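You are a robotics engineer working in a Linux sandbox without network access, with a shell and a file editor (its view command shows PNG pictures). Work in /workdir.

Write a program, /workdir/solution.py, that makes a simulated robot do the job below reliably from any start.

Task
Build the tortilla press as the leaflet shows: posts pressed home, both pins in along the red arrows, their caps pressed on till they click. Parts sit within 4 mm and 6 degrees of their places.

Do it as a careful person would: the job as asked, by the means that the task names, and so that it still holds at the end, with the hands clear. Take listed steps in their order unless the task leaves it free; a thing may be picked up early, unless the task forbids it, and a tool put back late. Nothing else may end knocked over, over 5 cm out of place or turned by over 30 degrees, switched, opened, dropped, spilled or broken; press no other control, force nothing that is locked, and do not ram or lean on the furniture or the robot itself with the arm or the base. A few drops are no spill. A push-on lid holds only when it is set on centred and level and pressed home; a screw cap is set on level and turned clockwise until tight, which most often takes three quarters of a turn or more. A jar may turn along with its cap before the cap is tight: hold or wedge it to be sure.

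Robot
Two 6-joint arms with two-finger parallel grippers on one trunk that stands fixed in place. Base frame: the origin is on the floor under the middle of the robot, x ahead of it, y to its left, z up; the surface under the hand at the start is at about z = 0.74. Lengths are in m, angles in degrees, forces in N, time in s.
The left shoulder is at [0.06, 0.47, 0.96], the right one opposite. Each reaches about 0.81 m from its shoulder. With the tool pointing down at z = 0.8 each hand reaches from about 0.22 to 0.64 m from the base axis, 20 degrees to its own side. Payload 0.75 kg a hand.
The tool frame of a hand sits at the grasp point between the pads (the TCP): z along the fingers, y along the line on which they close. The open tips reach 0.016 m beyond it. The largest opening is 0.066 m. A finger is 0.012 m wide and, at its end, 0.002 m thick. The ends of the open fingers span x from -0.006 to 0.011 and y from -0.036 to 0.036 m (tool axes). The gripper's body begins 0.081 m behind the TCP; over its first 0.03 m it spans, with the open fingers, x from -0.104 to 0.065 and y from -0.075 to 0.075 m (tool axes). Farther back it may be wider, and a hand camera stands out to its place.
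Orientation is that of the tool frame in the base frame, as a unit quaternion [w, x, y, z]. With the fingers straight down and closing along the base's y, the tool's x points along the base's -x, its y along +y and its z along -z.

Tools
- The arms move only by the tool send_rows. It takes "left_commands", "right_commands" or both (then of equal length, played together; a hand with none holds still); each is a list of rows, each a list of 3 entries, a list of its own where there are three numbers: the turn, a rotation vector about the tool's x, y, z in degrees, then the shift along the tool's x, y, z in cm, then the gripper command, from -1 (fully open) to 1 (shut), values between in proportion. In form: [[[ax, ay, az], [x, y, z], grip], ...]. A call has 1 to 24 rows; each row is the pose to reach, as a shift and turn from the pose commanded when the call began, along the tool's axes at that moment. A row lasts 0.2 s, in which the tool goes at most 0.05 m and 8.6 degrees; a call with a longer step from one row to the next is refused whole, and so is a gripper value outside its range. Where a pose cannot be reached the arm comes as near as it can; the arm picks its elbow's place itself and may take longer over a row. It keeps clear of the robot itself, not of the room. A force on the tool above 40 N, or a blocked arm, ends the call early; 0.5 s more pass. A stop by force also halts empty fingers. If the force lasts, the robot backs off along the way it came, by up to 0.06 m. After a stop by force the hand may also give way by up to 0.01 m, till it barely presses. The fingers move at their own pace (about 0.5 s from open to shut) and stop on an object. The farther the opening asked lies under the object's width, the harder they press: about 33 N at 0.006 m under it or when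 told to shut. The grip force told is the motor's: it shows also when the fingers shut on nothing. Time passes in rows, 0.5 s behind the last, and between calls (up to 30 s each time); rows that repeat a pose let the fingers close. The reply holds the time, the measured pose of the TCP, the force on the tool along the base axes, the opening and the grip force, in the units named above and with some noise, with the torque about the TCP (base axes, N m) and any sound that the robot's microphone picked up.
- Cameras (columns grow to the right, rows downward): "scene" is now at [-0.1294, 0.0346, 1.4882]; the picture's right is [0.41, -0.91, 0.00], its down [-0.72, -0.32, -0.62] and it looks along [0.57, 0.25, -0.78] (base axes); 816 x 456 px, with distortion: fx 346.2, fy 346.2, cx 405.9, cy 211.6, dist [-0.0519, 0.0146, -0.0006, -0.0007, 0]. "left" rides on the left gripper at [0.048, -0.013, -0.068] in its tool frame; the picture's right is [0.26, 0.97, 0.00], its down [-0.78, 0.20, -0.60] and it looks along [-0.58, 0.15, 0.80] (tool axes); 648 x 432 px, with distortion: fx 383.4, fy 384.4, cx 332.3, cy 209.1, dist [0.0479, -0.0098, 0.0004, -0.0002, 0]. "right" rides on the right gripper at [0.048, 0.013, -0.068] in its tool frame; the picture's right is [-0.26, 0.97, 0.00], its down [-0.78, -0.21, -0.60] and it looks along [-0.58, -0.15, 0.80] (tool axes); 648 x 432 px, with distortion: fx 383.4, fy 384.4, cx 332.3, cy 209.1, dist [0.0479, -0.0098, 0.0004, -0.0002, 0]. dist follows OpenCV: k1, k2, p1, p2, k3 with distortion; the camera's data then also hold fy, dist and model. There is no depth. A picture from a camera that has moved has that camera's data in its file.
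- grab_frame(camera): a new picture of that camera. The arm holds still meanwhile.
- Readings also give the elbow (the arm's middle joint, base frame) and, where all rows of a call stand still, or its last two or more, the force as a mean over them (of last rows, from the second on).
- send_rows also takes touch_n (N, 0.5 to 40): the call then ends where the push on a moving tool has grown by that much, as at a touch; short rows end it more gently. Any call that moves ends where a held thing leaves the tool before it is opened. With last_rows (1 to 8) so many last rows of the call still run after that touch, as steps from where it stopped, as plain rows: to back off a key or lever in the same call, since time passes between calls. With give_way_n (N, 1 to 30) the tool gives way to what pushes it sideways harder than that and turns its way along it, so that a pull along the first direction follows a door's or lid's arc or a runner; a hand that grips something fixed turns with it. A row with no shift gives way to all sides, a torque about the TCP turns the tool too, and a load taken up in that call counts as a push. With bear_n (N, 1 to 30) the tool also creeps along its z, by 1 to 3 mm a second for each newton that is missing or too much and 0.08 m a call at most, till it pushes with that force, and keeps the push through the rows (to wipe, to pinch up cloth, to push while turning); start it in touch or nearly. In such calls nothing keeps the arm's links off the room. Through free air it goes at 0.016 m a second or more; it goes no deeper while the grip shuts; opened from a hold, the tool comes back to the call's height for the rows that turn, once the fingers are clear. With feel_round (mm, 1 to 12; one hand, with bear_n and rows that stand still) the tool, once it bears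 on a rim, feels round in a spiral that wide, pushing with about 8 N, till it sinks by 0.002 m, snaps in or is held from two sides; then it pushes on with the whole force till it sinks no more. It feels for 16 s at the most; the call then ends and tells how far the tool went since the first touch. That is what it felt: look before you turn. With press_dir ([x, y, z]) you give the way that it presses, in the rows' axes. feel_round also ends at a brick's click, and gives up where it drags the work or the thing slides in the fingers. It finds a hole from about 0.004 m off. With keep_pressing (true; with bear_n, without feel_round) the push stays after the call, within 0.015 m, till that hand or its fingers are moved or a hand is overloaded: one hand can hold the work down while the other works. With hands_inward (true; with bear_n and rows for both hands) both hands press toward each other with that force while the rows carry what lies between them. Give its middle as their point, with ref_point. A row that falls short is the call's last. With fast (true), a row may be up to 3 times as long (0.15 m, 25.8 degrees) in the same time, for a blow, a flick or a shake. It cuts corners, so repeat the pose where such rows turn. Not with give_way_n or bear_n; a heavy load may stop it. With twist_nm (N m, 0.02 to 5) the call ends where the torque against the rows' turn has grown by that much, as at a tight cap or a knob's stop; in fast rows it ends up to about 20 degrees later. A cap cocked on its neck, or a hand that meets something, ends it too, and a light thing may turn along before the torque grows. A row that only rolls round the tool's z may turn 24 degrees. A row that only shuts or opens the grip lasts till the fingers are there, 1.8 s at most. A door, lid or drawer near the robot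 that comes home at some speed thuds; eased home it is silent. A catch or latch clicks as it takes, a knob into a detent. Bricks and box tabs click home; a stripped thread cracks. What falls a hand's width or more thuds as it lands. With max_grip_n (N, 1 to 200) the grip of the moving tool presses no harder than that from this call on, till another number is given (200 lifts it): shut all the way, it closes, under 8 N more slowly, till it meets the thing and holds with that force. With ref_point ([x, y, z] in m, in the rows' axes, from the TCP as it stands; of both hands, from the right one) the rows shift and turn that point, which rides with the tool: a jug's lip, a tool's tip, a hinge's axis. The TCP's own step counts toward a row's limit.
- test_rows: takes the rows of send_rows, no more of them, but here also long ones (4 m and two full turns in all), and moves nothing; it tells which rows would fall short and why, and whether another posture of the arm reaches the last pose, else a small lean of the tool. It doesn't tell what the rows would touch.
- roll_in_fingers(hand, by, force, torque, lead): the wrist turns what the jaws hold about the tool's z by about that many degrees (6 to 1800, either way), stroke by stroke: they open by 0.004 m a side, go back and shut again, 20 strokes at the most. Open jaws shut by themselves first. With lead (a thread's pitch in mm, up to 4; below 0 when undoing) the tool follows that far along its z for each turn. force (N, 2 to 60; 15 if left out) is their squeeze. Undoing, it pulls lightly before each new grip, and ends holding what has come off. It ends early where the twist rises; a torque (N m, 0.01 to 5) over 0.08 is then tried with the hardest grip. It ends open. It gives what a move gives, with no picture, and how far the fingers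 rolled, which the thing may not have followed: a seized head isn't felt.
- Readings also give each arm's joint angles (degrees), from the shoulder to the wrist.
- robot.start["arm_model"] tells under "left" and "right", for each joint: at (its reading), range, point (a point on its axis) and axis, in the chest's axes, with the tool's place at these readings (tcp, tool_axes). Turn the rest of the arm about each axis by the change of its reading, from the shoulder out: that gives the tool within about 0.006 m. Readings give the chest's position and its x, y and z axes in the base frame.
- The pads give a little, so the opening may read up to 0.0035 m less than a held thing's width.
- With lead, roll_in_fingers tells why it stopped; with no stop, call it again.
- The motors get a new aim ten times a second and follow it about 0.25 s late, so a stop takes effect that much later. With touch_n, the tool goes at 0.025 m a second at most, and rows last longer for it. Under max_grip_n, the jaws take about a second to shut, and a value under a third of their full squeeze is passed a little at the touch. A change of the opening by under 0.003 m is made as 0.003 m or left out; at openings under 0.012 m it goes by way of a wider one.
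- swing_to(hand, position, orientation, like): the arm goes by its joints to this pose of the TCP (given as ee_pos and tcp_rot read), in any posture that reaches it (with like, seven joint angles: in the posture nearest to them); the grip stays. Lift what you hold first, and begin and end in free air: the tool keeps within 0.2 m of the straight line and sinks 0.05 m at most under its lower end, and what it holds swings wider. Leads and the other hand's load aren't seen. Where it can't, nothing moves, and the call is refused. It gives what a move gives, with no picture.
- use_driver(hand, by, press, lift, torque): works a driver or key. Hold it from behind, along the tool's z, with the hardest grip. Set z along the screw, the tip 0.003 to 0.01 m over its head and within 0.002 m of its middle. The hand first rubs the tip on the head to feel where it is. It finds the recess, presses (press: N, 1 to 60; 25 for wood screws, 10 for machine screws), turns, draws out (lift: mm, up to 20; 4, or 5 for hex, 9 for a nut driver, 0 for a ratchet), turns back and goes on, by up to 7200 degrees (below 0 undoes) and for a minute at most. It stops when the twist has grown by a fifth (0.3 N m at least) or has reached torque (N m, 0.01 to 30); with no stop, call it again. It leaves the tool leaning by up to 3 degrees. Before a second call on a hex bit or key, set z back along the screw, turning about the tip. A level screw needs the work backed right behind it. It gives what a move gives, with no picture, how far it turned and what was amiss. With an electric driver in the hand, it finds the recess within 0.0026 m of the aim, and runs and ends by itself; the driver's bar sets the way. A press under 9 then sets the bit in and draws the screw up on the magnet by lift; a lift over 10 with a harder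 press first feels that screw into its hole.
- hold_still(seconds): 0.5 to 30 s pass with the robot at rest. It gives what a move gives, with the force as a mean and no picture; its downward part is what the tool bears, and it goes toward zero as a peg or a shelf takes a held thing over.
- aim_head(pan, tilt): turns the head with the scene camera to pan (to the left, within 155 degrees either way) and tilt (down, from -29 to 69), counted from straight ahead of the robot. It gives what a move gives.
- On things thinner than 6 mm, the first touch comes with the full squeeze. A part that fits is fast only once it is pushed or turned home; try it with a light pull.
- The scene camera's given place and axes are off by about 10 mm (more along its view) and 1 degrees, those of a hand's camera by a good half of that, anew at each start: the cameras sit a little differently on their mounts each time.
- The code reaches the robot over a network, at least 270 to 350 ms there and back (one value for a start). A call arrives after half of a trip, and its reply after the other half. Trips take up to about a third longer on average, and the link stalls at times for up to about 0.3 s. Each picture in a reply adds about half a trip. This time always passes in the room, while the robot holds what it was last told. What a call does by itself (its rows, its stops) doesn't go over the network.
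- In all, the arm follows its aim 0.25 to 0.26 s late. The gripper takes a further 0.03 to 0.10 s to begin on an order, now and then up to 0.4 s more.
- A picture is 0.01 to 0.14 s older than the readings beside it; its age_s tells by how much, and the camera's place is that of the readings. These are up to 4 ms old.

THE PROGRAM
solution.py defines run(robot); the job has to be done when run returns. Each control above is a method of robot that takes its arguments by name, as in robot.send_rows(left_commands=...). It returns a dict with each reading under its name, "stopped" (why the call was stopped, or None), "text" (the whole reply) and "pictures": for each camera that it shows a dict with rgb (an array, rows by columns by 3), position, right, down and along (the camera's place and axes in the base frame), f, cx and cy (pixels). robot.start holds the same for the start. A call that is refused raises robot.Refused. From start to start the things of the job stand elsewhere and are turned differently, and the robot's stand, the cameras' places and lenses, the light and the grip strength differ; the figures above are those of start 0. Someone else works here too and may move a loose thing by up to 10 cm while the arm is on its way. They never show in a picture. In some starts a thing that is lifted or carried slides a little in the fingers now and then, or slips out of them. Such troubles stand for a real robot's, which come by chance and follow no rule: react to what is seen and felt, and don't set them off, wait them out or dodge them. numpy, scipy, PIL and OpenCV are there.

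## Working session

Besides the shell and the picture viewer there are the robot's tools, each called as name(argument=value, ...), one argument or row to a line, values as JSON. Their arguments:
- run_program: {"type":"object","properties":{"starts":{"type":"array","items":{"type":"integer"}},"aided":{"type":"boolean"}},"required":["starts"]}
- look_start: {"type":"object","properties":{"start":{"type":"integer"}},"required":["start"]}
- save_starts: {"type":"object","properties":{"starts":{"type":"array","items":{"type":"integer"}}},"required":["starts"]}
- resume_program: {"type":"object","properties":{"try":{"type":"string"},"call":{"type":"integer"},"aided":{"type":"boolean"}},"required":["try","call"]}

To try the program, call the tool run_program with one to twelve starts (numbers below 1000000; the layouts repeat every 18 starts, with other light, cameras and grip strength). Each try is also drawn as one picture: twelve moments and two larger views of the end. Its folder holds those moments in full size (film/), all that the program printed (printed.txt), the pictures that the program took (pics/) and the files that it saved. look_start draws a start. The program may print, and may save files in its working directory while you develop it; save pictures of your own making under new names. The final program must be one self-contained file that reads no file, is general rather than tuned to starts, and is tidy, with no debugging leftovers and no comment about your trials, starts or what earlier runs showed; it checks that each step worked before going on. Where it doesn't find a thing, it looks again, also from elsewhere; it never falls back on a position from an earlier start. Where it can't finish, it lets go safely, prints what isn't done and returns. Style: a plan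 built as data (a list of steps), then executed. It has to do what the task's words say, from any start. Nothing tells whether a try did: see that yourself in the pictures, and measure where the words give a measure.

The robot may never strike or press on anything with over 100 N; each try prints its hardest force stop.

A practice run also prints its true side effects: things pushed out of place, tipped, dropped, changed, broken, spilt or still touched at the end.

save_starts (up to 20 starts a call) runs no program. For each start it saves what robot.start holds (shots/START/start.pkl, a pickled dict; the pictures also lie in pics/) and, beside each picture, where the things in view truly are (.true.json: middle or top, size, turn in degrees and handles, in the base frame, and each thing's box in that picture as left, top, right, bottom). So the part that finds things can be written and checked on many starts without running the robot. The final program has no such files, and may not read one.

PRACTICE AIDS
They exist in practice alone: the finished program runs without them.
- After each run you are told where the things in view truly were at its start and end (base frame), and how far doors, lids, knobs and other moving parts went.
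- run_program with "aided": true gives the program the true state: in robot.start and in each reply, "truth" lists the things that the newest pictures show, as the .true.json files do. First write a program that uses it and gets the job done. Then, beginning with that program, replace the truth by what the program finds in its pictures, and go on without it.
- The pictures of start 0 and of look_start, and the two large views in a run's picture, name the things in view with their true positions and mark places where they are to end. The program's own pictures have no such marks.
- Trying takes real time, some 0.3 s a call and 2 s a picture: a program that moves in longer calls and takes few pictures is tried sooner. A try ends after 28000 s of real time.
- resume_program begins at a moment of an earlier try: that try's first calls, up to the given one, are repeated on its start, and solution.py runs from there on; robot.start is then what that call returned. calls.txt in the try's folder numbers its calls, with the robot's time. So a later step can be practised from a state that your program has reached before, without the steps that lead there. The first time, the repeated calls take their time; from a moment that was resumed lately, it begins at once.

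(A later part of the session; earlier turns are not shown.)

```bash
cd /workdir && ls -la . src dev && cat build.sh && wc -l src/*.py dev/*.py && cat src/a_geo.py src/b_shapes.py
```

```text
.:
total 96
drwxr-xr-x  8 agent agent  4096 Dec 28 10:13 .
drwxr-xr-x 22 root  root   4096 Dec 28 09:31 ..
-rwxr-xr-x  1 agent agent   328 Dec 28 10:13 build.sh
drwxr-xr-x  2 agent agent  4096 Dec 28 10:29 dev
drwxr-xr-x  2 agent agent  4096 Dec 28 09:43 pics
drwxr-xr-x 12 agent agent  4096 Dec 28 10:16 runs
drwxr-xr-x 20 agent agent  4096 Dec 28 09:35 shots
-rw-r--r--  1 agent agent 57610 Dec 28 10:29 solution.py
drwxr-xr-x  2 agent agent  4096 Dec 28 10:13 src
drwxr-xr-x  3 agent agent  4096 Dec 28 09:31 start0

dev:
total 1112
drwxr-xr-x 2 agent agent    4096 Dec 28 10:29 .
drwxr-xr-x 8 agent agent    4096 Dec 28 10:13 ..
-rw-r--r-- 1 agent agent 1009453 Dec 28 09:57 G.pkl
-rw-r--r-- 1 agent agent    2692 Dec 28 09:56 c1.py
-rw-r--r-- 1 agent agent    1684 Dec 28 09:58 c2.py
-rw-r--r-- 1 agent agent    2287 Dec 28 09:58 c3.py
-rw-r--r-- 1 agent agent    1541 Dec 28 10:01 c4.py
-rw-r--r-- 1 agent agent    1694 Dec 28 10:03 c5.py
-rw-r--r-- 1 agent agent    5006 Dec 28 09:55 dev.py
-rw-r--r-- 1 agent agent    3691 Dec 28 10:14 devrt.py
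-rw-r--r-- 1 agent agent    1147 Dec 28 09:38 e1.py
-rw-r--r-- 1 agent agent    1435 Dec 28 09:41 e2.py
-rw-r--r-- 1 agent agent    1768 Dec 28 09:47 e3.py
-rw-r--r-- 1 agent agent    2411 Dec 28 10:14 fake.py
-rw-r--r-- 1 agent agent    1361 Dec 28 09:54 geo.py
-rw-r--r-- 1 agent agent    1939 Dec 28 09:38 kin.py
-rw-r--r-- 1 agent agent      36 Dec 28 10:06 lay.py
-rw-r--r-- 1 agent agent     875 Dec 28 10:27 mont.py
-rw-r--r-- 1 agent agent    3130 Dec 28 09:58 parts_dev.py
-rw-r--r-- 1 agent agent     666 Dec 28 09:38 rec.py
-rw-r--r-- 1 agent agent   13269 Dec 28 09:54 see.py
-rw-r--r-- 1 agent agent    3536 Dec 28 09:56 shapes.py
-rw-r--r-- 1 agent agent     628 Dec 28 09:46 util.py
-rw-r--r-- 1 agent agent   10111 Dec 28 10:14 x1.py
-rw-r--r-- 1 agent agent    6062 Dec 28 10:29 x2.py

src:
total 68
drwxr-xr-x 2 agent agent  4096 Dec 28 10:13 .
drwxr-xr-x 8 agent agent  4096 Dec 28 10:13 ..
-rw-r--r-- 1 agent agent  2827 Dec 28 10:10 a_geo.py
-rw-r--r-- 1 agent agent  6643 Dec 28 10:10 b_shapes.py
-rw-r--r-- 1 agent agent  5275 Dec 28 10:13 c_arms.py
-rw-r--r-- 1 agent agent 13848 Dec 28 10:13 d_see.py
-rw-r--r-- 1 agent agent  4443 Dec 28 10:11 e_world.py
-rw-r--r-- 1 agent agent 14925 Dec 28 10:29 f_rig.py
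#!/bin/bash
# usage: build.sh [extra dev files...]
cd /workdir
cat src/[a-z]_*.py | grep -v -E '^from [a-z]_[a-z]+ import \*$' > /tmp/sol.py
for f in "$@"; do echo >> /tmp/sol.py; cat $f >> /tmp/sol.py; done
cp /tmp/sol.py solution.py; python3 -c "import ast;ast.parse(open('/workdir/solution.py').read())" && wc -l solution.py
   106 src/a_geo.py
   159 src/b_shapes.py
   126 src/c_arms.py
   269 src/d_see.py
   112 src/e_world.py
   298 src/f_rig.py
    35 dev/c1.py
    24 dev/c2.py
    36 dev/c3.py
    21 dev/c4.py
    28 dev/c5.py
    86 dev/dev.py
    66 dev/devrt.py
    32 dev/e1.py
    39 dev/e2.py
    36 dev/e3.py
    38 dev/fake.py
    68 dev/geo.py
    39 dev/kin.py
     2 dev/lay.py
    15 dev/mont.py
    43 dev/parts_dev.py
    16 dev/rec.py
   265 dev/see.py
    83 dev/shapes.py
    12 dev/util.py
   131 dev/x1.py
    84 dev/x2.py
  2269 total
import cv2
import numpy as np
from scipy.spatial.transform import Rotation

# ---------------------------------------------------------------- geometry

inv = np.linalg.inv
norm = np.linalg.norm
X, Y, Z = np.eye(3)


def pose(R=None, p=(0, 0, 0)):
    R, p = np.eye(3) if R is None else R, np.asarray(p, float)
    T = np.zeros(np.broadcast_shapes(R.shape[:-2], p.shape[:-1]) + (4, 4))
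    T[..., :3, :3], T[..., :3, 3], T[..., 3, 3] = R, p, 1
    return T


def shift(x=0.0, y=0.0, z=0.0):
    return pose(None, np.stack(np.broadcast_arrays(x, y, z), -1))


def about(axis, degrees):
    a = np.radians(degrees)
    T = np.tile(np.eye(4), np.shape(a) + (1, 1))
    i, j = (axis + 1) % 3, (axis + 2) % 3
    T[..., i, i] = T[..., j, j] = np.cos(a)
    T[..., j, i], T[..., i, j] = np.sin(a), -np.sin(a)
    return T


def Rx(degrees):
    return about(0, degrees)


def Ry(degrees):
    return about(1, degrees)


def Rz(degrees):
    return about(2, degrees)


def turn(vector):
    """The turn by a rotation vector in degrees."""
    return pose(Rotation.from_rotvec(vector, degrees=True).as_matrix())


def move(T, points):
    points = np.asarray(points, float)
    if points.ndim == 1:
        return T[..., :3, :3] @ points + T[..., :3, 3]
    return points @ np.swapaxes(T[..., :3, :3], -1, -2) + T[..., None, :3, 3]


def twist(v):
    """Pose of a step given as a shift in m and a turn in rad."""
    v = np.asarray(v, float)
    return pose(Rotation.from_rotvec(v[..., 3:]).as_matrix(), v[..., :3])


def twist_of(T):
    return np.concatenate([T[..., :3, 3], Rotation.from_matrix(T[..., :3, :3]).as_rotvec()], -1)


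def gap(A, B):
    """Distance in m and angle in degrees between two poses."""
    v = twist_of(inv(A) @ B)
    return norm(v[..., :3], axis=-1), np.degrees(norm(v[..., 3:], axis=-1))


def between(A, B, count):
    """Poses on the straight way from A to B, without A."""
    return A @ twist(np.arange(1, count + 1)[:, None] / count * twist_of(inv(A) @ B))


def adjoint(T):
    R = T[:3, :3]
    return np.block([[R, np.cross(T[:3, 3], R.T).T], [np.zeros((3, 3)), R]])


def unit(v):
    return v / np.maximum(norm(v, axis=-1, keepdims=True), 1e-12)


def angle(a, b):
    return np.degrees(np.arccos(np.clip(np.sum(unit(a) * unit(b), -1), -1, 1)))


def aligned(a, b):
    """The least turn that takes direction a to direction b."""
    return turn(unit(np.cross(a, b)) * angle(a, b))


def wrap(a):
    return (a + 180) % 360 - 180


def spread(mm, degrees):
    """Covariance of a pose from its standard deviations along and about its axes."""
    return np.diag(np.r_[np.ones(3) * mm / 1000, np.radians(np.ones(3) * degrees)] ** 2)


def grid(*axes):
    """Every combination of the given values, as one flat array for each."""
    return [a.ravel() for a in np.meshgrid(*axes, indexing='ij')]
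from a_geo import *

# ---------------------------------------------------------------- shapes

ROUND, SHARP, OPENING, MARK = range(4)
OAK, PINE, WALNUT, RED, STEEL, BLACK = range(6)
BORE = 0.0055


class Shape:
    """Convex solids, with points along their edges and round the holes and marks on them."""

    def __init__(self):
        self.solids, self.corners, self.rows = [], [], []

    def _edge(self, a, b, n1, n2, kind, stuff, pitch):
        count = max(1, int(round(norm(b - a) / pitch)))
        for s in (np.arange(count) + 0.5) / count:
            self.rows.append(np.r_[a + s * (b - a), (b - a) / count, n1, n2, kind, stuff])

    def loft(self, rings, stuff, pitch=0.002):
        rings = np.array(rings, float)
        m, k = rings.shape[:2]
        middle = rings.mean((0, 1))
        nxt = np.roll(rings, -1, 1)
        side = unit(np.cross(nxt[1:] - rings[:-1], rings[1:] - nxt[:-1]))
        side *= np.sign(np.sum(side * (rings[:-1] - middle), -1, keepdims=True))
        ends = [unit(np.cross(r - r.mean(0), np.roll(r, -1, 0) - r.mean(0)).sum(0)) for r in rings[[0, -1]]]
        ends = [n * np.sign(n @ (r[0] - middle)) for n, r in zip(ends, rings[[0, -1]])]
        normals = np.vstack([side.reshape(-1, 3), ends])
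        points = rings.reshape(-1, 3)
        self.solids.append(np.c_[normals, (points @ normals.T).max(0)])
        self.corners.append(points)
        for i in range(m):
            for j in range(k):
                edges = [(nxt[i, j], side[i - 1, j] if i else ends[0], side[i, j] if i < m - 1 else ends[1])]
                if i < m - 1:
                    edges.append((rings[i + 1, j], side[i, j - 1], side[i, j]))
                for b, n1, n2 in edges:
                    self._edge(rings[i, j], b, n1, n2, SHARP if n1 @ n2 < 0.5 else ROUND, stuff, pitch)
        return self

    def outline(self, points, normal, kind, stuff):
        points, normal = np.array(points, float), np.array(normal, float)
        nxt = np.roll(points, -1, 0)
        sense = np.sign(np.cross(points, nxt).sum(0) @ normal)
        for a, b in zip(points, nxt):
            self._edge(a, b, normal, sense * unit(np.cross(b - a, normal)), kind, stuff, 0.0015)
        return self

    def bore(self, half, y, z, stuff):
        for s in (-1, 1):
            self.outline(disc(s * half, BORE) + (0, y, z), (s, 0, 0), OPENING, stuff)
        return self

    def done(self):
        rows = np.array(self.rows)
        keep = np.ones(len(rows), bool)
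        for n1, n2 in ((rows[:, 6:9], rows[:, 9:12]), (rows[:, 9:12], rows[:, 6:9])):
            probe = rows[:, :3] + 0.0004 * n1 - 0.0003 * unit(n2 - n1 * np.sum(n1 * n2, 1, keepdims=True))
            for planes in self.solids:
                keep &= (probe @ planes[:, :3].T > planes[:, 3]).any(1)
        self.rows = rows[keep | (rows[:, 12] >= OPENING)]
        self.points = np.vstack(self.corners)
        self.middle = (self.points.min(0) + self.points.max(0)) / 2
        self.radius = norm(self.points - self.middle, axis=1).max()
        self.skin = thin(np.vstack([self.points, self.rows[:, :3]]), max(0.007, self.radius / 9))
        return self


def thin(points, pitch):
    return points[np.unique(np.floor(points / pitch).astype(int), axis=0, return_index=True)[1]]


def rect(x, y, z, y0=0.0):
    return np.array([(-x, y0 - y, z), (x, y0 - y, z), (x, y0 + y, z), (-x, y0 + y, z)])


def ring(x0, x1, y0, y1, z):
    return np.array([(x0, y0, z), (x1, y0, z), (x1, y1, z), (x0, y1, z)])


def section(x, y, z0, z1):
    return np.array([(-x, y, z0), (x, y, z0), (x, y, z1), (-x, y, z1)])


def disc(x, radius, sides=24):
    a = np.arange(sides) * 2 * np.pi / sides
    return np.c_[np.full(sides, x), radius * np.cos(a), radius * np.sin(a)]


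def solids_at(solids, T):
    out = []
    for planes in solids:
        n = planes[:, :3] @ T[:3, :3].T
        out.append(np.c_[n, planes[:, 3] + n @ T[:3, 3]])
    return out


def outside(points, solids):
    """How far each point lies outside the solids, at the least; below zero inside."""
    return np.min([(points @ planes[:, :3].T - planes[:, 3]).max(-1) for planes in solids], 0)


# ---------------------------------------------------------------- the kit
# In the base's frame the arrows point along x and the short posts stand at +y. All holes run along x.

TABLE = 0.74
DECK = 0.034
SOCKET_X, SOCKET_Y, TENON = 0.029, 0.112, 0.020
POST_HEIGHT = {'short post': 0.048, 'tall post': 0.070}
POST_HOLE = {'short post': 0.031, 'tall post': 0.053}
RIB_TOP, SHAFT, HEAD, CAP = 0.042, 0.096, 0.012, 0.020


def base_shape():
    shape = Shape().loft([rect(0.085, 0.138, 0), rect(0.085, 0.138, DECK)], OAK, 0.003)
    half = [(-0.0803, 0.0035), (-0.0603, 0.0035), (-0.0603, 0.010)]
    arrow = np.array([(x, y, DECK) for x, y in half + [(-0.0452, 0)] + [(x, -y) for x, y in half[::-1]]])
    for y, length in ((SOCKET_Y, 0.0145), (-SOCKET_Y, 0.0115)):
        for x in (-SOCKET_X, SOCKET_X):
            shape.outline(rect(0.0105, length, DECK, y) + (x, 0, 0), Z, OPENING, OAK)
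        shape.outline(arrow + (0, y, 0), Z, MARK, RED)
    return shape.done()


def post_shape(kind, body, tenon, stuff):
    shape = Shape().loft([rect(0.01, body, 0), rect(0.01, body, POST_HEIGHT[kind])], stuff)
    shape.loft([rect(0.008, tenon - 0.002, -TENON), rect(0.01, tenon, 0.002 - TENON), rect(0.01, tenon, 0)], stuff)
    return shape.bore(0.01, 0, POST_HOLE[kind], stuff).done()


def plate_shape():
    shape = Shape().loft([rect(w, w, z) for w, z in ((0.0838, 0), (0.085, 0.0012), (0.085, 0.0188), (0.0838, 0.02))], OAK, 0.003)
    shape.loft([section(0.018, y, 0.02, RIB_TOP) for y in (-0.07, 0.127)], OAK)
    return shape.bore(0.018, SOCKET_Y, POST_HOLE['short post'], OAK).done()


def lever_shape():
    shape = Shape().loft([section(w, y, 0, 0.022) for w, y in ((0.018, -0.015), (0.018, 0.17), (0.012, 0.214))], PINE)
    shape.loft([section(w, y, 0, 0.022) for w, y in ((0.012, 0.214), (0.012, 0.2635), (0.007, 0.27))], PINE)
    return shape.bore(0.018, 0, 0.011, PINE).done()


def pin_shape():
    shape = Shape().loft([disc(-HEAD, 0.011), disc(0, 0.011)], BLACK)
    return shape.loft([disc(0, 0.0049), disc(SHAFT - 0.002, 0.0049), disc(SHAFT, 0.0029)], STEEL).done()


SHAPES = {
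    'base': base_shape(),
    'plate': plate_shape(),
    'lever': lever_shape(),
    'rest': Shape().loft([rect(0.088, 0.046, 0), rect(0.088, 0.046, 0.004)], PINE, 0.003).done(),
    'short post': post_shape('short post', 0.018, 0.014, WALNUT),
    'tall post': post_shape('tall post', 0.016, 0.011, PINE),
    'pin': pin_shape(),
    'cap': Shape().loft([disc(0, 0.011), disc(CAP, 0.011)], RED).done(),
}
```

```bash
cd /workdir && cat src/c_arms.py src/d_see.py
```

```text
from b_shapes import *
from functools import lru_cache

# ---------------------------------------------------------------- the arms

SIDES = {'left': -1, 'right': 1}
OTHER = {'left': 'right', 'right': 'left'}
UPPER, SKEW, FORE, REACH = np.hypot(0.3, 0.06), np.degrees(np.arctan2(0.3, 0.06)), 0.3, 0.1998
LOWEST, HIGHEST = np.array([[-170, -98, 21, -168, -99, -168], [170, 64, 168, 168, 120, 168]])
WIDEST = 0.066
FINGER = [(-0.0004, 0.0098, 0.0, 0.001, 0.0158), (-0.018, 0.0195, 0.0047, 0.0233, -0.034),
          (-0.018, 0.0275, 0.0047, 0.036, -0.039), (-0.026, 0.033, 0.006, 0.040, -0.05), (-0.03, 0.033, 0.007, 0.041, -0.081)]
HOUSING = [(-0.035, 0.04, 0.075, -0.081, -0.111), (-0.104, -0.03, 0.035, -0.081, -0.14),
           (0.03, 0.066, 0.035, -0.056, -0.1), (-0.04, 0.04, 0.045, -0.111, -0.2)]


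def shoulder(side):
    return np.array([0.06, -SIDES[side] * 0.47, 0.96])


def links(side, q):
    """Frames at the six joints and at the tool."""
    q, s = np.moveaxis(np.asarray(q, float), -1, 0), SIDES[side]
    frames = [pose(None, shoulder(side)) @ Rz(s * q[0])]
    for step in (Ry(q[1] - SKEW), shift(UPPER) @ Ry(q[2] - 90 + SKEW), shift(FORE) @ Rx(s * q[3]), Ry(q[4]),
                 Rx(s * q[5]), shift(REACH) @ Ry(90)):
        frames.append(frames[-1] @ step)
    return frames


def tool_at(side, q):
    return links(side, q)[-1]


def jacobian(side, q):
    """The tool's twist, in its own axes, for a radian of each joint."""
    frames, s = links(side, q), SIDES[side]
    axes = np.array([F[:3, :3] @ a for F, a in zip(frames, (s * Z, Y, Y, s * X, Y, s * X))])
    return adjoint(inv(frames[-1])) @ np.c_[np.cross([F[:3, 3] for F in frames[:6]], axes), axes].T


def joints_for(side, T, flip):
    """Joint angles for tool poses, with the wrist bent one way (1) or the other (-1); NaN out of reach."""
    s = SIDES[side]
    wrist = T[..., :3, 3] - REACH * T[..., :3, 2] - shoulder(side)
    d = norm(wrist, axis=-1)
    azimuth = np.degrees(np.arctan2(wrist[..., 1], wrist[..., 0]))
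    rise = np.degrees(np.arcsin(wrist[..., 2] / d))
    with np.errstate(invalid='ignore'):
        a, b = [np.degrees(np.arccos((u * u + d * d - v * v) / (2 * u * d))) for u, v in ((UPPER, FORE), (FORE, UPPER))]
    M = Ry(rise - b) @ Rz(-azimuth) @ T @ Ry(-90)
    return np.stack([s * azimuth, SKEW - rise - a, 90 - SKEW + a + b,
                     s * np.degrees(np.arctan2(flip * M[..., 1, 0], -flip * M[..., 2, 0])),
                     flip * np.degrees(np.arccos(np.clip(M[..., 0, 0], -1, 1))),
                     s * np.degrees(np.arctan2(flip * M[..., 0, 1], flip * M[..., 0, 2]))], -1)


def joints_near(side, T, q):
    both = np.stack([joints_for(side, T, flip) for flip in (1, -1)])
    both = q + wrap(both - q)
    return np.where((abs(both[0] - q).sum(-1) <= abs(both[1] - q).sum(-1))[..., None], both[0], both[1])


def finger_rings(opening, s):
    return [ring(x0, x1, s * (opening / 2 + y0), s * (opening / 2 + y1), z) for x0, x1, y0, y1, z in FINGER]


def finger_shape(opening):
    """The outline of the fingertips, as the hand's own camera sees it."""
    shape = Shape()
    for s in (-1, 1):
        shape.loft(finger_rings(opening, s)[:2], BLACK, 0.001)
    shape.done().rows[:, 12] = ROUND
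    shape.rows = shape.rows[shape.rows[:, 2] > -0.02]
    return shape


@lru_cache(None)
def hand_shape(millimetres):
    shape = Shape()
    for s in (-1, 1):
        rings = finger_rings(millimetres / 1000, s)
        shape.loft(rings[:2], BLACK, 0.005).loft(rings[1:4], BLACK, 0.02).loft(rings[3:], BLACK, 0.02)
    for x0, x1, y, z0, z1 in HOUSING:
        shape.loft([ring(x0, x1, -y, y, z) for z in (z0, z1)], BLACK, 0.02)
    points = np.vstack([shape.done().points, shape.rows[:, :3]])
    tips = points[:, 2] > -0.03
    shape.skin = np.vstack([thin(points[tips], 0.005), thin(points[~tips], 0.02)])
    return shape


def hand(opening):
    return hand_shape(int(round(opening * 1000)))


def bar(x0, x1, y, z0, z1):
    return Shape().loft([ring(x0, x1, -y, y, z) for z in (z0, z1)], BLACK, 0.03).done()


LIMBS = {1: bar(0.08, UPPER + 0.03, 0.045, -0.04, 0.06), 2: bar(-0.03, FORE + 0.025, 0.042, -0.035, 0.035)}
TRUNK = bar(-0.3, 0.188, 0.62, 0.6, 0.826)


def arm_bodies(side, q, opening):
    """The hand and the limbs of an arm, as pairs of a pose and a shape."""
    frames = links(side, q)
    return [(frames[-1], hand(opening))] + [(frames[i], shape) for i, shape in LIMBS.items()]


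AMPLE = 0.05


def clearance(bodies, obstacles, floor=True):
    """The least room, up to AMPLE, between moving bodies (many poses each) and fixed ones."""
    least = np.full(len(bodies[0][0]), AMPLE)
    for T, shape in bodies:
        if floor:
            least = np.minimum(least, (shape.skin @ T[:, 2, :3].T + T[:, 2, 3]).min(0) - TABLE)
        for place, other in obstacles:
            rel = inv(place) @ T
            near = np.flatnonzero((outside(move(rel, shape.middle), other.solids) < shape.radius + AMPLE) & (least > -0.004))
            if len(near):
                rel = rel[near].astype(np.float32)
                least[near] = np.minimum(least[near], np.minimum(
                    outside(move(rel, shape.skin), other.solids).min(1), outside(move(inv(rel), other.skin), shape.solids).min(1)))
    return least
from c_arms import *
# ---------------------------------------------------------------- pictures

class Picture:
    """One camera frame: its lens, and its brightness and two hues at several scales."""

    def __init__(self, data, table=None):
        self.rgb = np.asarray(data['rgb'], np.float32)
        self.size = np.array(self.rgb.shape[1::-1])
        self.focal = np.array([data['f'], data.get('fy', data['f'])])
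        self.centre = np.array([data['cx'], data['cy']])
        self.dist = np.array(data.get('dist', np.zeros(5)), float)
        u, _, v = np.linalg.svd(np.array([data['right'], data['down'], data['along']]).T)
        self.told = pose(u @ v, data['position'])
        self.hidden = np.zeros(self.rgb.shape[:2], np.uint8)
        self.floor = 0.06 * float(np.percentile(self.rgb[::4, ::4], 80)) + 2
        self._maps, self.fits, self.camera = {}, {}, None
        self.table = np.zeros(3, np.float32)
        tones = self.tones(cv2.GaussianBlur(self.rgb, (0, 0), 2)[::4, ::4])
        bluest = np.median(tones[tones[..., 1] < np.percentile(tones[..., 1], 10) + 0.03], 0) * np.float32([0, 1, 1])
        bluest[1] = min(bluest[1], -0.2)
        self.table = bluest if table is None or bluest[1] < table[1] + 0.06 else table

    def tones(self, rgb):
        r, g, b = np.moveaxis(np.log(rgb + self.floor), -1, 0)
        return np.stack([(r + g + b) / 3, r - b, g - (r + b) / 2], -1) - self.table

    def map(self, blur):
        if blur not in self._maps:
            self._maps[blur] = cv2.GaussianBlur(self.tones(cv2.GaussianBlur(self.rgb, (0, 0), 0.7)), (0, 0), blur)
        return self._maps[blur]

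    def project(self, points):
        xy = points[..., :2] / np.maximum(points[..., 2:], 0.004)
        k1, k2, p1, p2 = self.dist[:4]
        r2 = np.minimum(np.sum(xy * xy, -1), 2.5)
        x, y = np.clip(xy[..., 0], -2, 2), np.clip(xy[..., 1], -2, 2)
        skew = np.stack([2 * p1 * x * y + p2 * (r2 + 2 * x * x), p1 * (r2 + 2 * y * y) + 2 * p2 * x * y], -1)
        return (xy * (1 + k1 * r2 + k2 * r2 * r2)[..., None] + skew) * self.focal + self.centre

    def rays(self, pixels):
        K = np.array([[self.focal[0], 0, self.centre[0]], [0, self.focal[1], self.centre[1]], [0, 0, 1]])
        xy = cv2.undistortPoints(np.asarray(pixels, float).reshape(-1, 1, 2), K, self.dist)[:, 0]
        return np.c_[xy, np.ones(len(xy))]

    def index(self, uv):
        """Flat pixel indices, and whether each is in plain view."""
        u, v = np.rint(uv[..., 0]).astype(int), np.rint(uv[..., 1]).astype(int)
        w, h = self.size
        flat = np.clip(v, 0, h - 1) * w + np.clip(u, 0, w - 1)
        return flat, (u > 1) & (v > 1) & (u < w - 2) & (v < h - 2) & (self.hidden.ravel()[flat] == 0)

    def hide(self, corners, grow=3):
        """Masks what a convex body, given by its corners in the camera's frame, covers."""
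        a, b = np.triu_indices(len(corners), 1)
        points = (corners[a] + np.linspace(0, 1, 8)[:, None, None] * (corners[b] - corners[a])).reshape(-1, 3)
        points = points[points[:, 2] > 0.005]
        if len(points) > 3:
            hull = cv2.convexHull(np.rint(self.project(points)).astype(np.int32))
            cv2.fillConvexPoly(self.hidden, hull, 1)
            cv2.polylines(self.hidden, [hull], True, 1, 2 * grow)


def blocked(points, solids, slack=0.0003):
    """Which points (camera frame) lie behind one of the solids."""
    out = np.zeros(len(points), bool)
    for planes in solids:
        along = points @ planes[:, :3].T
        room = planes[:, 3] - slack
        with np.errstate(divide='ignore', invalid='ignore'):
            t = room / along
        enter = np.where(along < 0, t, 0).max(1)
        leave = np.where(along > 0, t, 1).min(1)
        out |= np.maximum(enter, 0) < np.minimum(leave, 1)
    return out


class Edges:
    """The edge points of a shape that a picture should show, with the shape at T in the camera's frame."""

    def __init__(self, picture, shape, T, screens=(), margin=0.0, pitch=3.0, pick=None):
        rows = shape.rows
        eye = inv(T)[:3, 3]
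        sight = unit(eye - rows[:, :3])
        f1, f2 = np.sum(sight * rows[:, 6:9], 1), np.sum(sight * rows[:, 9:12], 1)
        kind = rows[:, 12]
        rim = (f1 > 0) != (f2 > 0)
        use = np.where(kind >= OPENING, f1 > 0.25, rim | ((kind == SHARP) & (np.minimum(f1, f2) > 0.1)))
        index = np.flatnonzero(use) if pick is None else pick
        points = move(T, rows[index, :3])
        uv = picture.project(points)
        step = (picture.project(move(T, rows[index, :3] + 0.01 * rows[index, 3:6])) - uv) * 100
        length = norm(step, axis=1)
        if pick is None:
            keep = (points[:, 2] > 0.012) & (uv > -margin).all(1) & (uv < picture.size + margin).all(1)
            keep &= np.diff(np.floor(np.cumsum(np.minimum(length, pitch)) / pitch + 1e-6), prepend=0) > 0
            keep[keep] = ~blocked(points[keep], solids_at(shape.solids, T))
            keep[keep] = ~blocked(points[keep], screens, -0.0005)
            index, points, uv, step, length = index[keep], points[keep], uv[keep], step[keep], length[keep]
        rows = rows[index]
        self.index, self.uv, self.kind, self.stuff = index, uv, rows[:, 12].astype(int), rows[:, 13].astype(int)
        self.rim = rim[index] & (self.kind < OPENING)
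        self.length = np.maximum(length, pitch)
        outward = np.where((self.kind >= OPENING)[:, None], rows[:, 9:12], rows[:, 6:9] + rows[:, 9:12])
        normal = unit(step[:, ::-1] * (1, -1))
        away = picture.project(move(T, rows[:, :3] + 1e-5 * outward)) - uv
        self.normal = normal * np.where(np.sum(normal * away, 1) < 0, -1, 1)[:, None]
        steps = [np.broadcast_to(e, rows[:, :3].shape) for e in np.eye(3)] + [np.cross(e, rows[:, :3]) for e in np.eye(3)]
        self.jacobian = np.stack([(picture.project(move(T, rows[:, :3] + 1e-6 * s)) - uv) * 1e6 for s in steps], -1)


# Hues (red over blue, green over both) of each material, counted from the table's, with their spread.
HUES = np.array([[0.92, 0.03], [0.78, 0.05], [0.66, -0.07], [1.25, -0.35], [0.25, 0], [0.27, 0]], np.float32)
SPREAD = np.array([[0.33, 0.13], [0.33, 0.13], [0.30, 0.13], [0.50, 0.25], [0.35, 0.15], [0.28, 0.15]], np.float32)


def likeness(tones, stuff):
    d = np.sum(((tones[..., 1:] - HUES[stuff]) / SPREAD[stuff]) ** 2, -1)
    return 1 / (1 + (d / 2) ** 2)


def evidence(inner, outer, edges):
    """How much the tones on the two sides look like each edge: 0 to 1."""
    d = outer - inner
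    light = np.where(edges.kind == OPENING, np.maximum(d[..., 0], 0), np.where(edges.kind == MARK, 0, d[..., 0]))
    hue = np.where(edges.kind == OPENING, 0, np.where(edges.kind == MARK, 3 * np.maximum(d[..., 2], 0) ** 2,
                                                      d[..., 1] ** 2 + 2 * d[..., 2] ** 2))
    contrast = light * light + 2 * hue
    own = np.where((edges.kind == OPENING)[:, None], outer, inner)
    return contrast / (contrast + 0.08) * (0.15 + 0.85 * likeness(own, edges.stuff))


UNSEEN = 0.35


def agreement(picture, edges, uv, reach):
    """Evidence for each edge point when it lies at uv, looked for within the reach in pixels."""
    tones = picture.map(max(0.5, reach / 2)).reshape(-1, 3)
    a, seen_a = picture.index(uv - reach * edges.normal)
    b, seen_b = picture.index(uv + reach * edges.normal)
    return np.where(seen_a & seen_b, evidence(tones[a], tones[b], edges), UNSEEN)


def root(cov):
    w, v = np.linalg.eigh(cov)
    return v * np.sqrt(np.maximum(w, 1e-16))


def search(picture, shape, T, cov, screens, rng):
    """Annealed search within the given uncertainty; returns a few likely poses."""
    L = root(cov)
    edges = Edges(picture, shape, T, screens)
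    if len(edges.uv) < 6:
        edges = Edges(picture, shape, T, screens, 60)
    if len(edges.uv) < 6:
        return [T]
    spread = float(np.sqrt(np.mean(np.sum((edges.jacobian @ L) ** 2, (1, 2)))))
    if spread < 1.0:
        return [T]
    extent = float(np.sqrt(np.sum(np.var(edges.uv, 0))))
    stages = [r for r in (10, 6, 3.5, 2) if r <= max(2, min(1.2 * spread, extent / 5))]
    z = np.zeros((1, 6))
    for stage, reach in enumerate(stages):
        edges = Edges(picture, shape, T @ twist(L @ z[0]), screens, 2 * spread if stage == 0 else 30)
        if len(edges.uv) > 170:
            edges = Edges(picture, shape, T @ twist(L @ z[0]), screens, pick=np.sort(rng.choice(
                edges.index, 170, False, unit_sum(np.where(edges.kind >= OPENING, 2.5, 1.0)))))
        if len(edges.uv) < 6:
            break
        J = edges.jacobian @ L
        across = np.einsum('nk,nkj->nj', edges.normal, J)
        stride = root(inv(across.T @ across / len(across) / reach ** 2 + 2 * np.eye(6)))
        points = shape.rows[edges.index, :3]

        def merit(z):
            uv = picture.project(move(T @ twist(z @ L.T), points).astype(np.float32))
            worth = min(len(points), 100) * 0.9
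            return worth * agreement(picture, edges, uv, reach).mean(1) - 0.5 * np.sum(z * z, 1)

        if stage == 0:
            count = int(np.clip(150 * (spread / reach) ** 2, 150, 2500))
            z = np.vstack([z, 1.15 * rng.standard_normal((count, 6))])
        score = merit(z)
        keep = 10 if stage == 0 else 4
        chosen = []
        for i in np.argsort(-score)[:300]:
            if all(np.sqrt(np.mean((across @ (z[i] - z[j])) ** 2)) > 0.7 * reach for j in chosen):
                chosen.append(i)
                if len(chosen) == keep:
                    break
        z, score = z[chosen], score[chosen]
        for scale in (1.0, 0.7, 0.5, 0.4, 0.3):
            tries = z[:, None] + scale * rng.standard_normal((len(z), 24, 6)) @ stride.T * 0.6
            scores = merit(tries.reshape(-1, 6)).reshape(len(z), -1)
            weights = np.exp(np.minimum(scores - scores.max(1, keepdims=True), 0) / 1.5)
            mean = np.einsum('ct,ctj->cj', weights / weights.sum(1, keepdims=True), tries)
            tries = np.concatenate([tries, mean[:, None], z[:, None]], 1)
            scores = np.c_[scores, merit(mean), score]
            z, score = tries[np.arange(len(z)), scores.argmax(1)], scores.max(1)
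        order = np.argsort(-score)
        z, score = z[order], score[order]
    return [T @ twist(L @ v) for v in z[:2]]


def unit_sum(w):
    return w / w.sum()


def measure(picture, edges, reach):
    """Offset of the nearest fitting edge along each point's normal, its evidence, and whether it is in view."""
    offsets = np.arange(-reach - 2, reach + 2.01, 0.5)
    tangent = edges.normal[:, ::-1] * (1, -1)
    line = edges.uv[:, None] + offsets[:, None] * edges.normal[:, None]
    rgb = 0
    for side in (-1.5, 0, 1.5):
        at = (line + side * tangent[:, None]).astype(np.float32)
        rgb = rgb + cv2.remap(picture.rgb, at[..., 0], at[..., 1], cv2.INTER_LINEAR, borderMode=cv2.BORDER_REPLICATE) / 3
    rgb = cv2.GaussianBlur(rgb, (5, 1), 1.0)
    tones = picture.tones(rgb).transpose(1, 0, 2)
    strength = evidence(tones[:-8], tones[8:], edges).T
    slope = norm(rgb[:, 5:-3] - rgb[:, 3:-5], axis=2)
    offsets = offsets[4:-4]
    peak = np.zeros(slope.shape, bool)
    peak[:, 1:-1] = (slope[:, 1:-1] >= slope[:, :-2]) & (slope[:, 1:-1] > slope[:, 2:])
    worth = peak * strength * np.sqrt(slope / (slope.max(1, keepdims=True) + 1e-6)) * np.exp(-0.5 * (offsets / (0.7 * reach)) ** 2)
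    i, k = np.arange(len(slope)), np.clip(worth.argmax(1), 1, len(offsets) - 2)
    a, b, c = slope[i, k - 1], slope[i, k], slope[i, k + 1]
    found = offsets[k] + 0.5 * np.clip(0.5 * (a - c) / np.minimum(a - 2 * b + c, -1e-6), -0.5, 0.5)
    seen = picture.index(edges.uv - 2 * edges.normal)[1] & picture.index(edges.uv + 2 * edges.normal)[1]
    return found, strength[i, k] * peak[i, k] * seen, seen


class Fit:
    """A shape's pose in a picture, refined on its edges, with what the picture tells about it."""

    def __init__(self, picture, shape, T, prior, cov, screens):
        self.T, self.info, self.pull = T, np.zeros((6, 6)), np.zeros(6)
        self.seen, self.support, self.share, self.merit = 0, 0.0, 0.0, -np.inf
        precision = inv(cov + 1e-13 * np.eye(6))
        for reach, soft in ((4, 2.0), (3, 1.2), (2.5, 0.8), (2.5, 0.7)):
            edges = Edges(picture, shape, self.T, screens)
            if len(edges.uv) < 6:
                return
            found, strength, seen = measure(picture, edges, reach)
            J = np.einsum('nk,nkj->nj', edges.normal, edges.jacobian)
            off = twist_of(inv(prior) @ self.T)
            step = np.zeros(6)
            for _ in range(4):
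                miss = found - J @ step
                near = 1 / (1 + (miss / soft) ** 2) ** 2
                w = np.clip(1.6 * strength - 0.25, 0, 1) * near * np.minimum(edges.length, 12) / 12 / 0.5 ** 2
                self.info = J.T @ (J * w[:, None])
                self.pull = J.T @ (w * found)
                step = np.linalg.solve(self.info + precision, self.pull - precision @ off)
            self.T = self.T @ twist(step)
            self.pull = self.pull - self.info @ step
        good = np.clip(2.5 * strength - 0.25, 0, 1) / (1 + (miss / 1.3) ** 4)
        count = seen * np.where(edges.rim | (edges.kind >= OPENING), 1, 0.4) * edges.length / 3
        self.edges, self.good = edges, good
        self.seen, self.support = float(count.sum()), float(count @ good)
        self.share = self.support / max(self.seen, 1)
        off = twist_of(inv(prior) @ self.T)
        self.surprise = float(off @ precision @ off)
        self.merit = 0.6 * (self.support - 0.4 * self.seen) - 0.5 * self.surprise


def locate(picture, shape, T, cov, screens, rng):
    return max((Fit(picture, shape, start, T, cov, screens) for start in search(picture, shape, T, cov, screens, rng)),
               key=lambda fit: fit.merit)
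```

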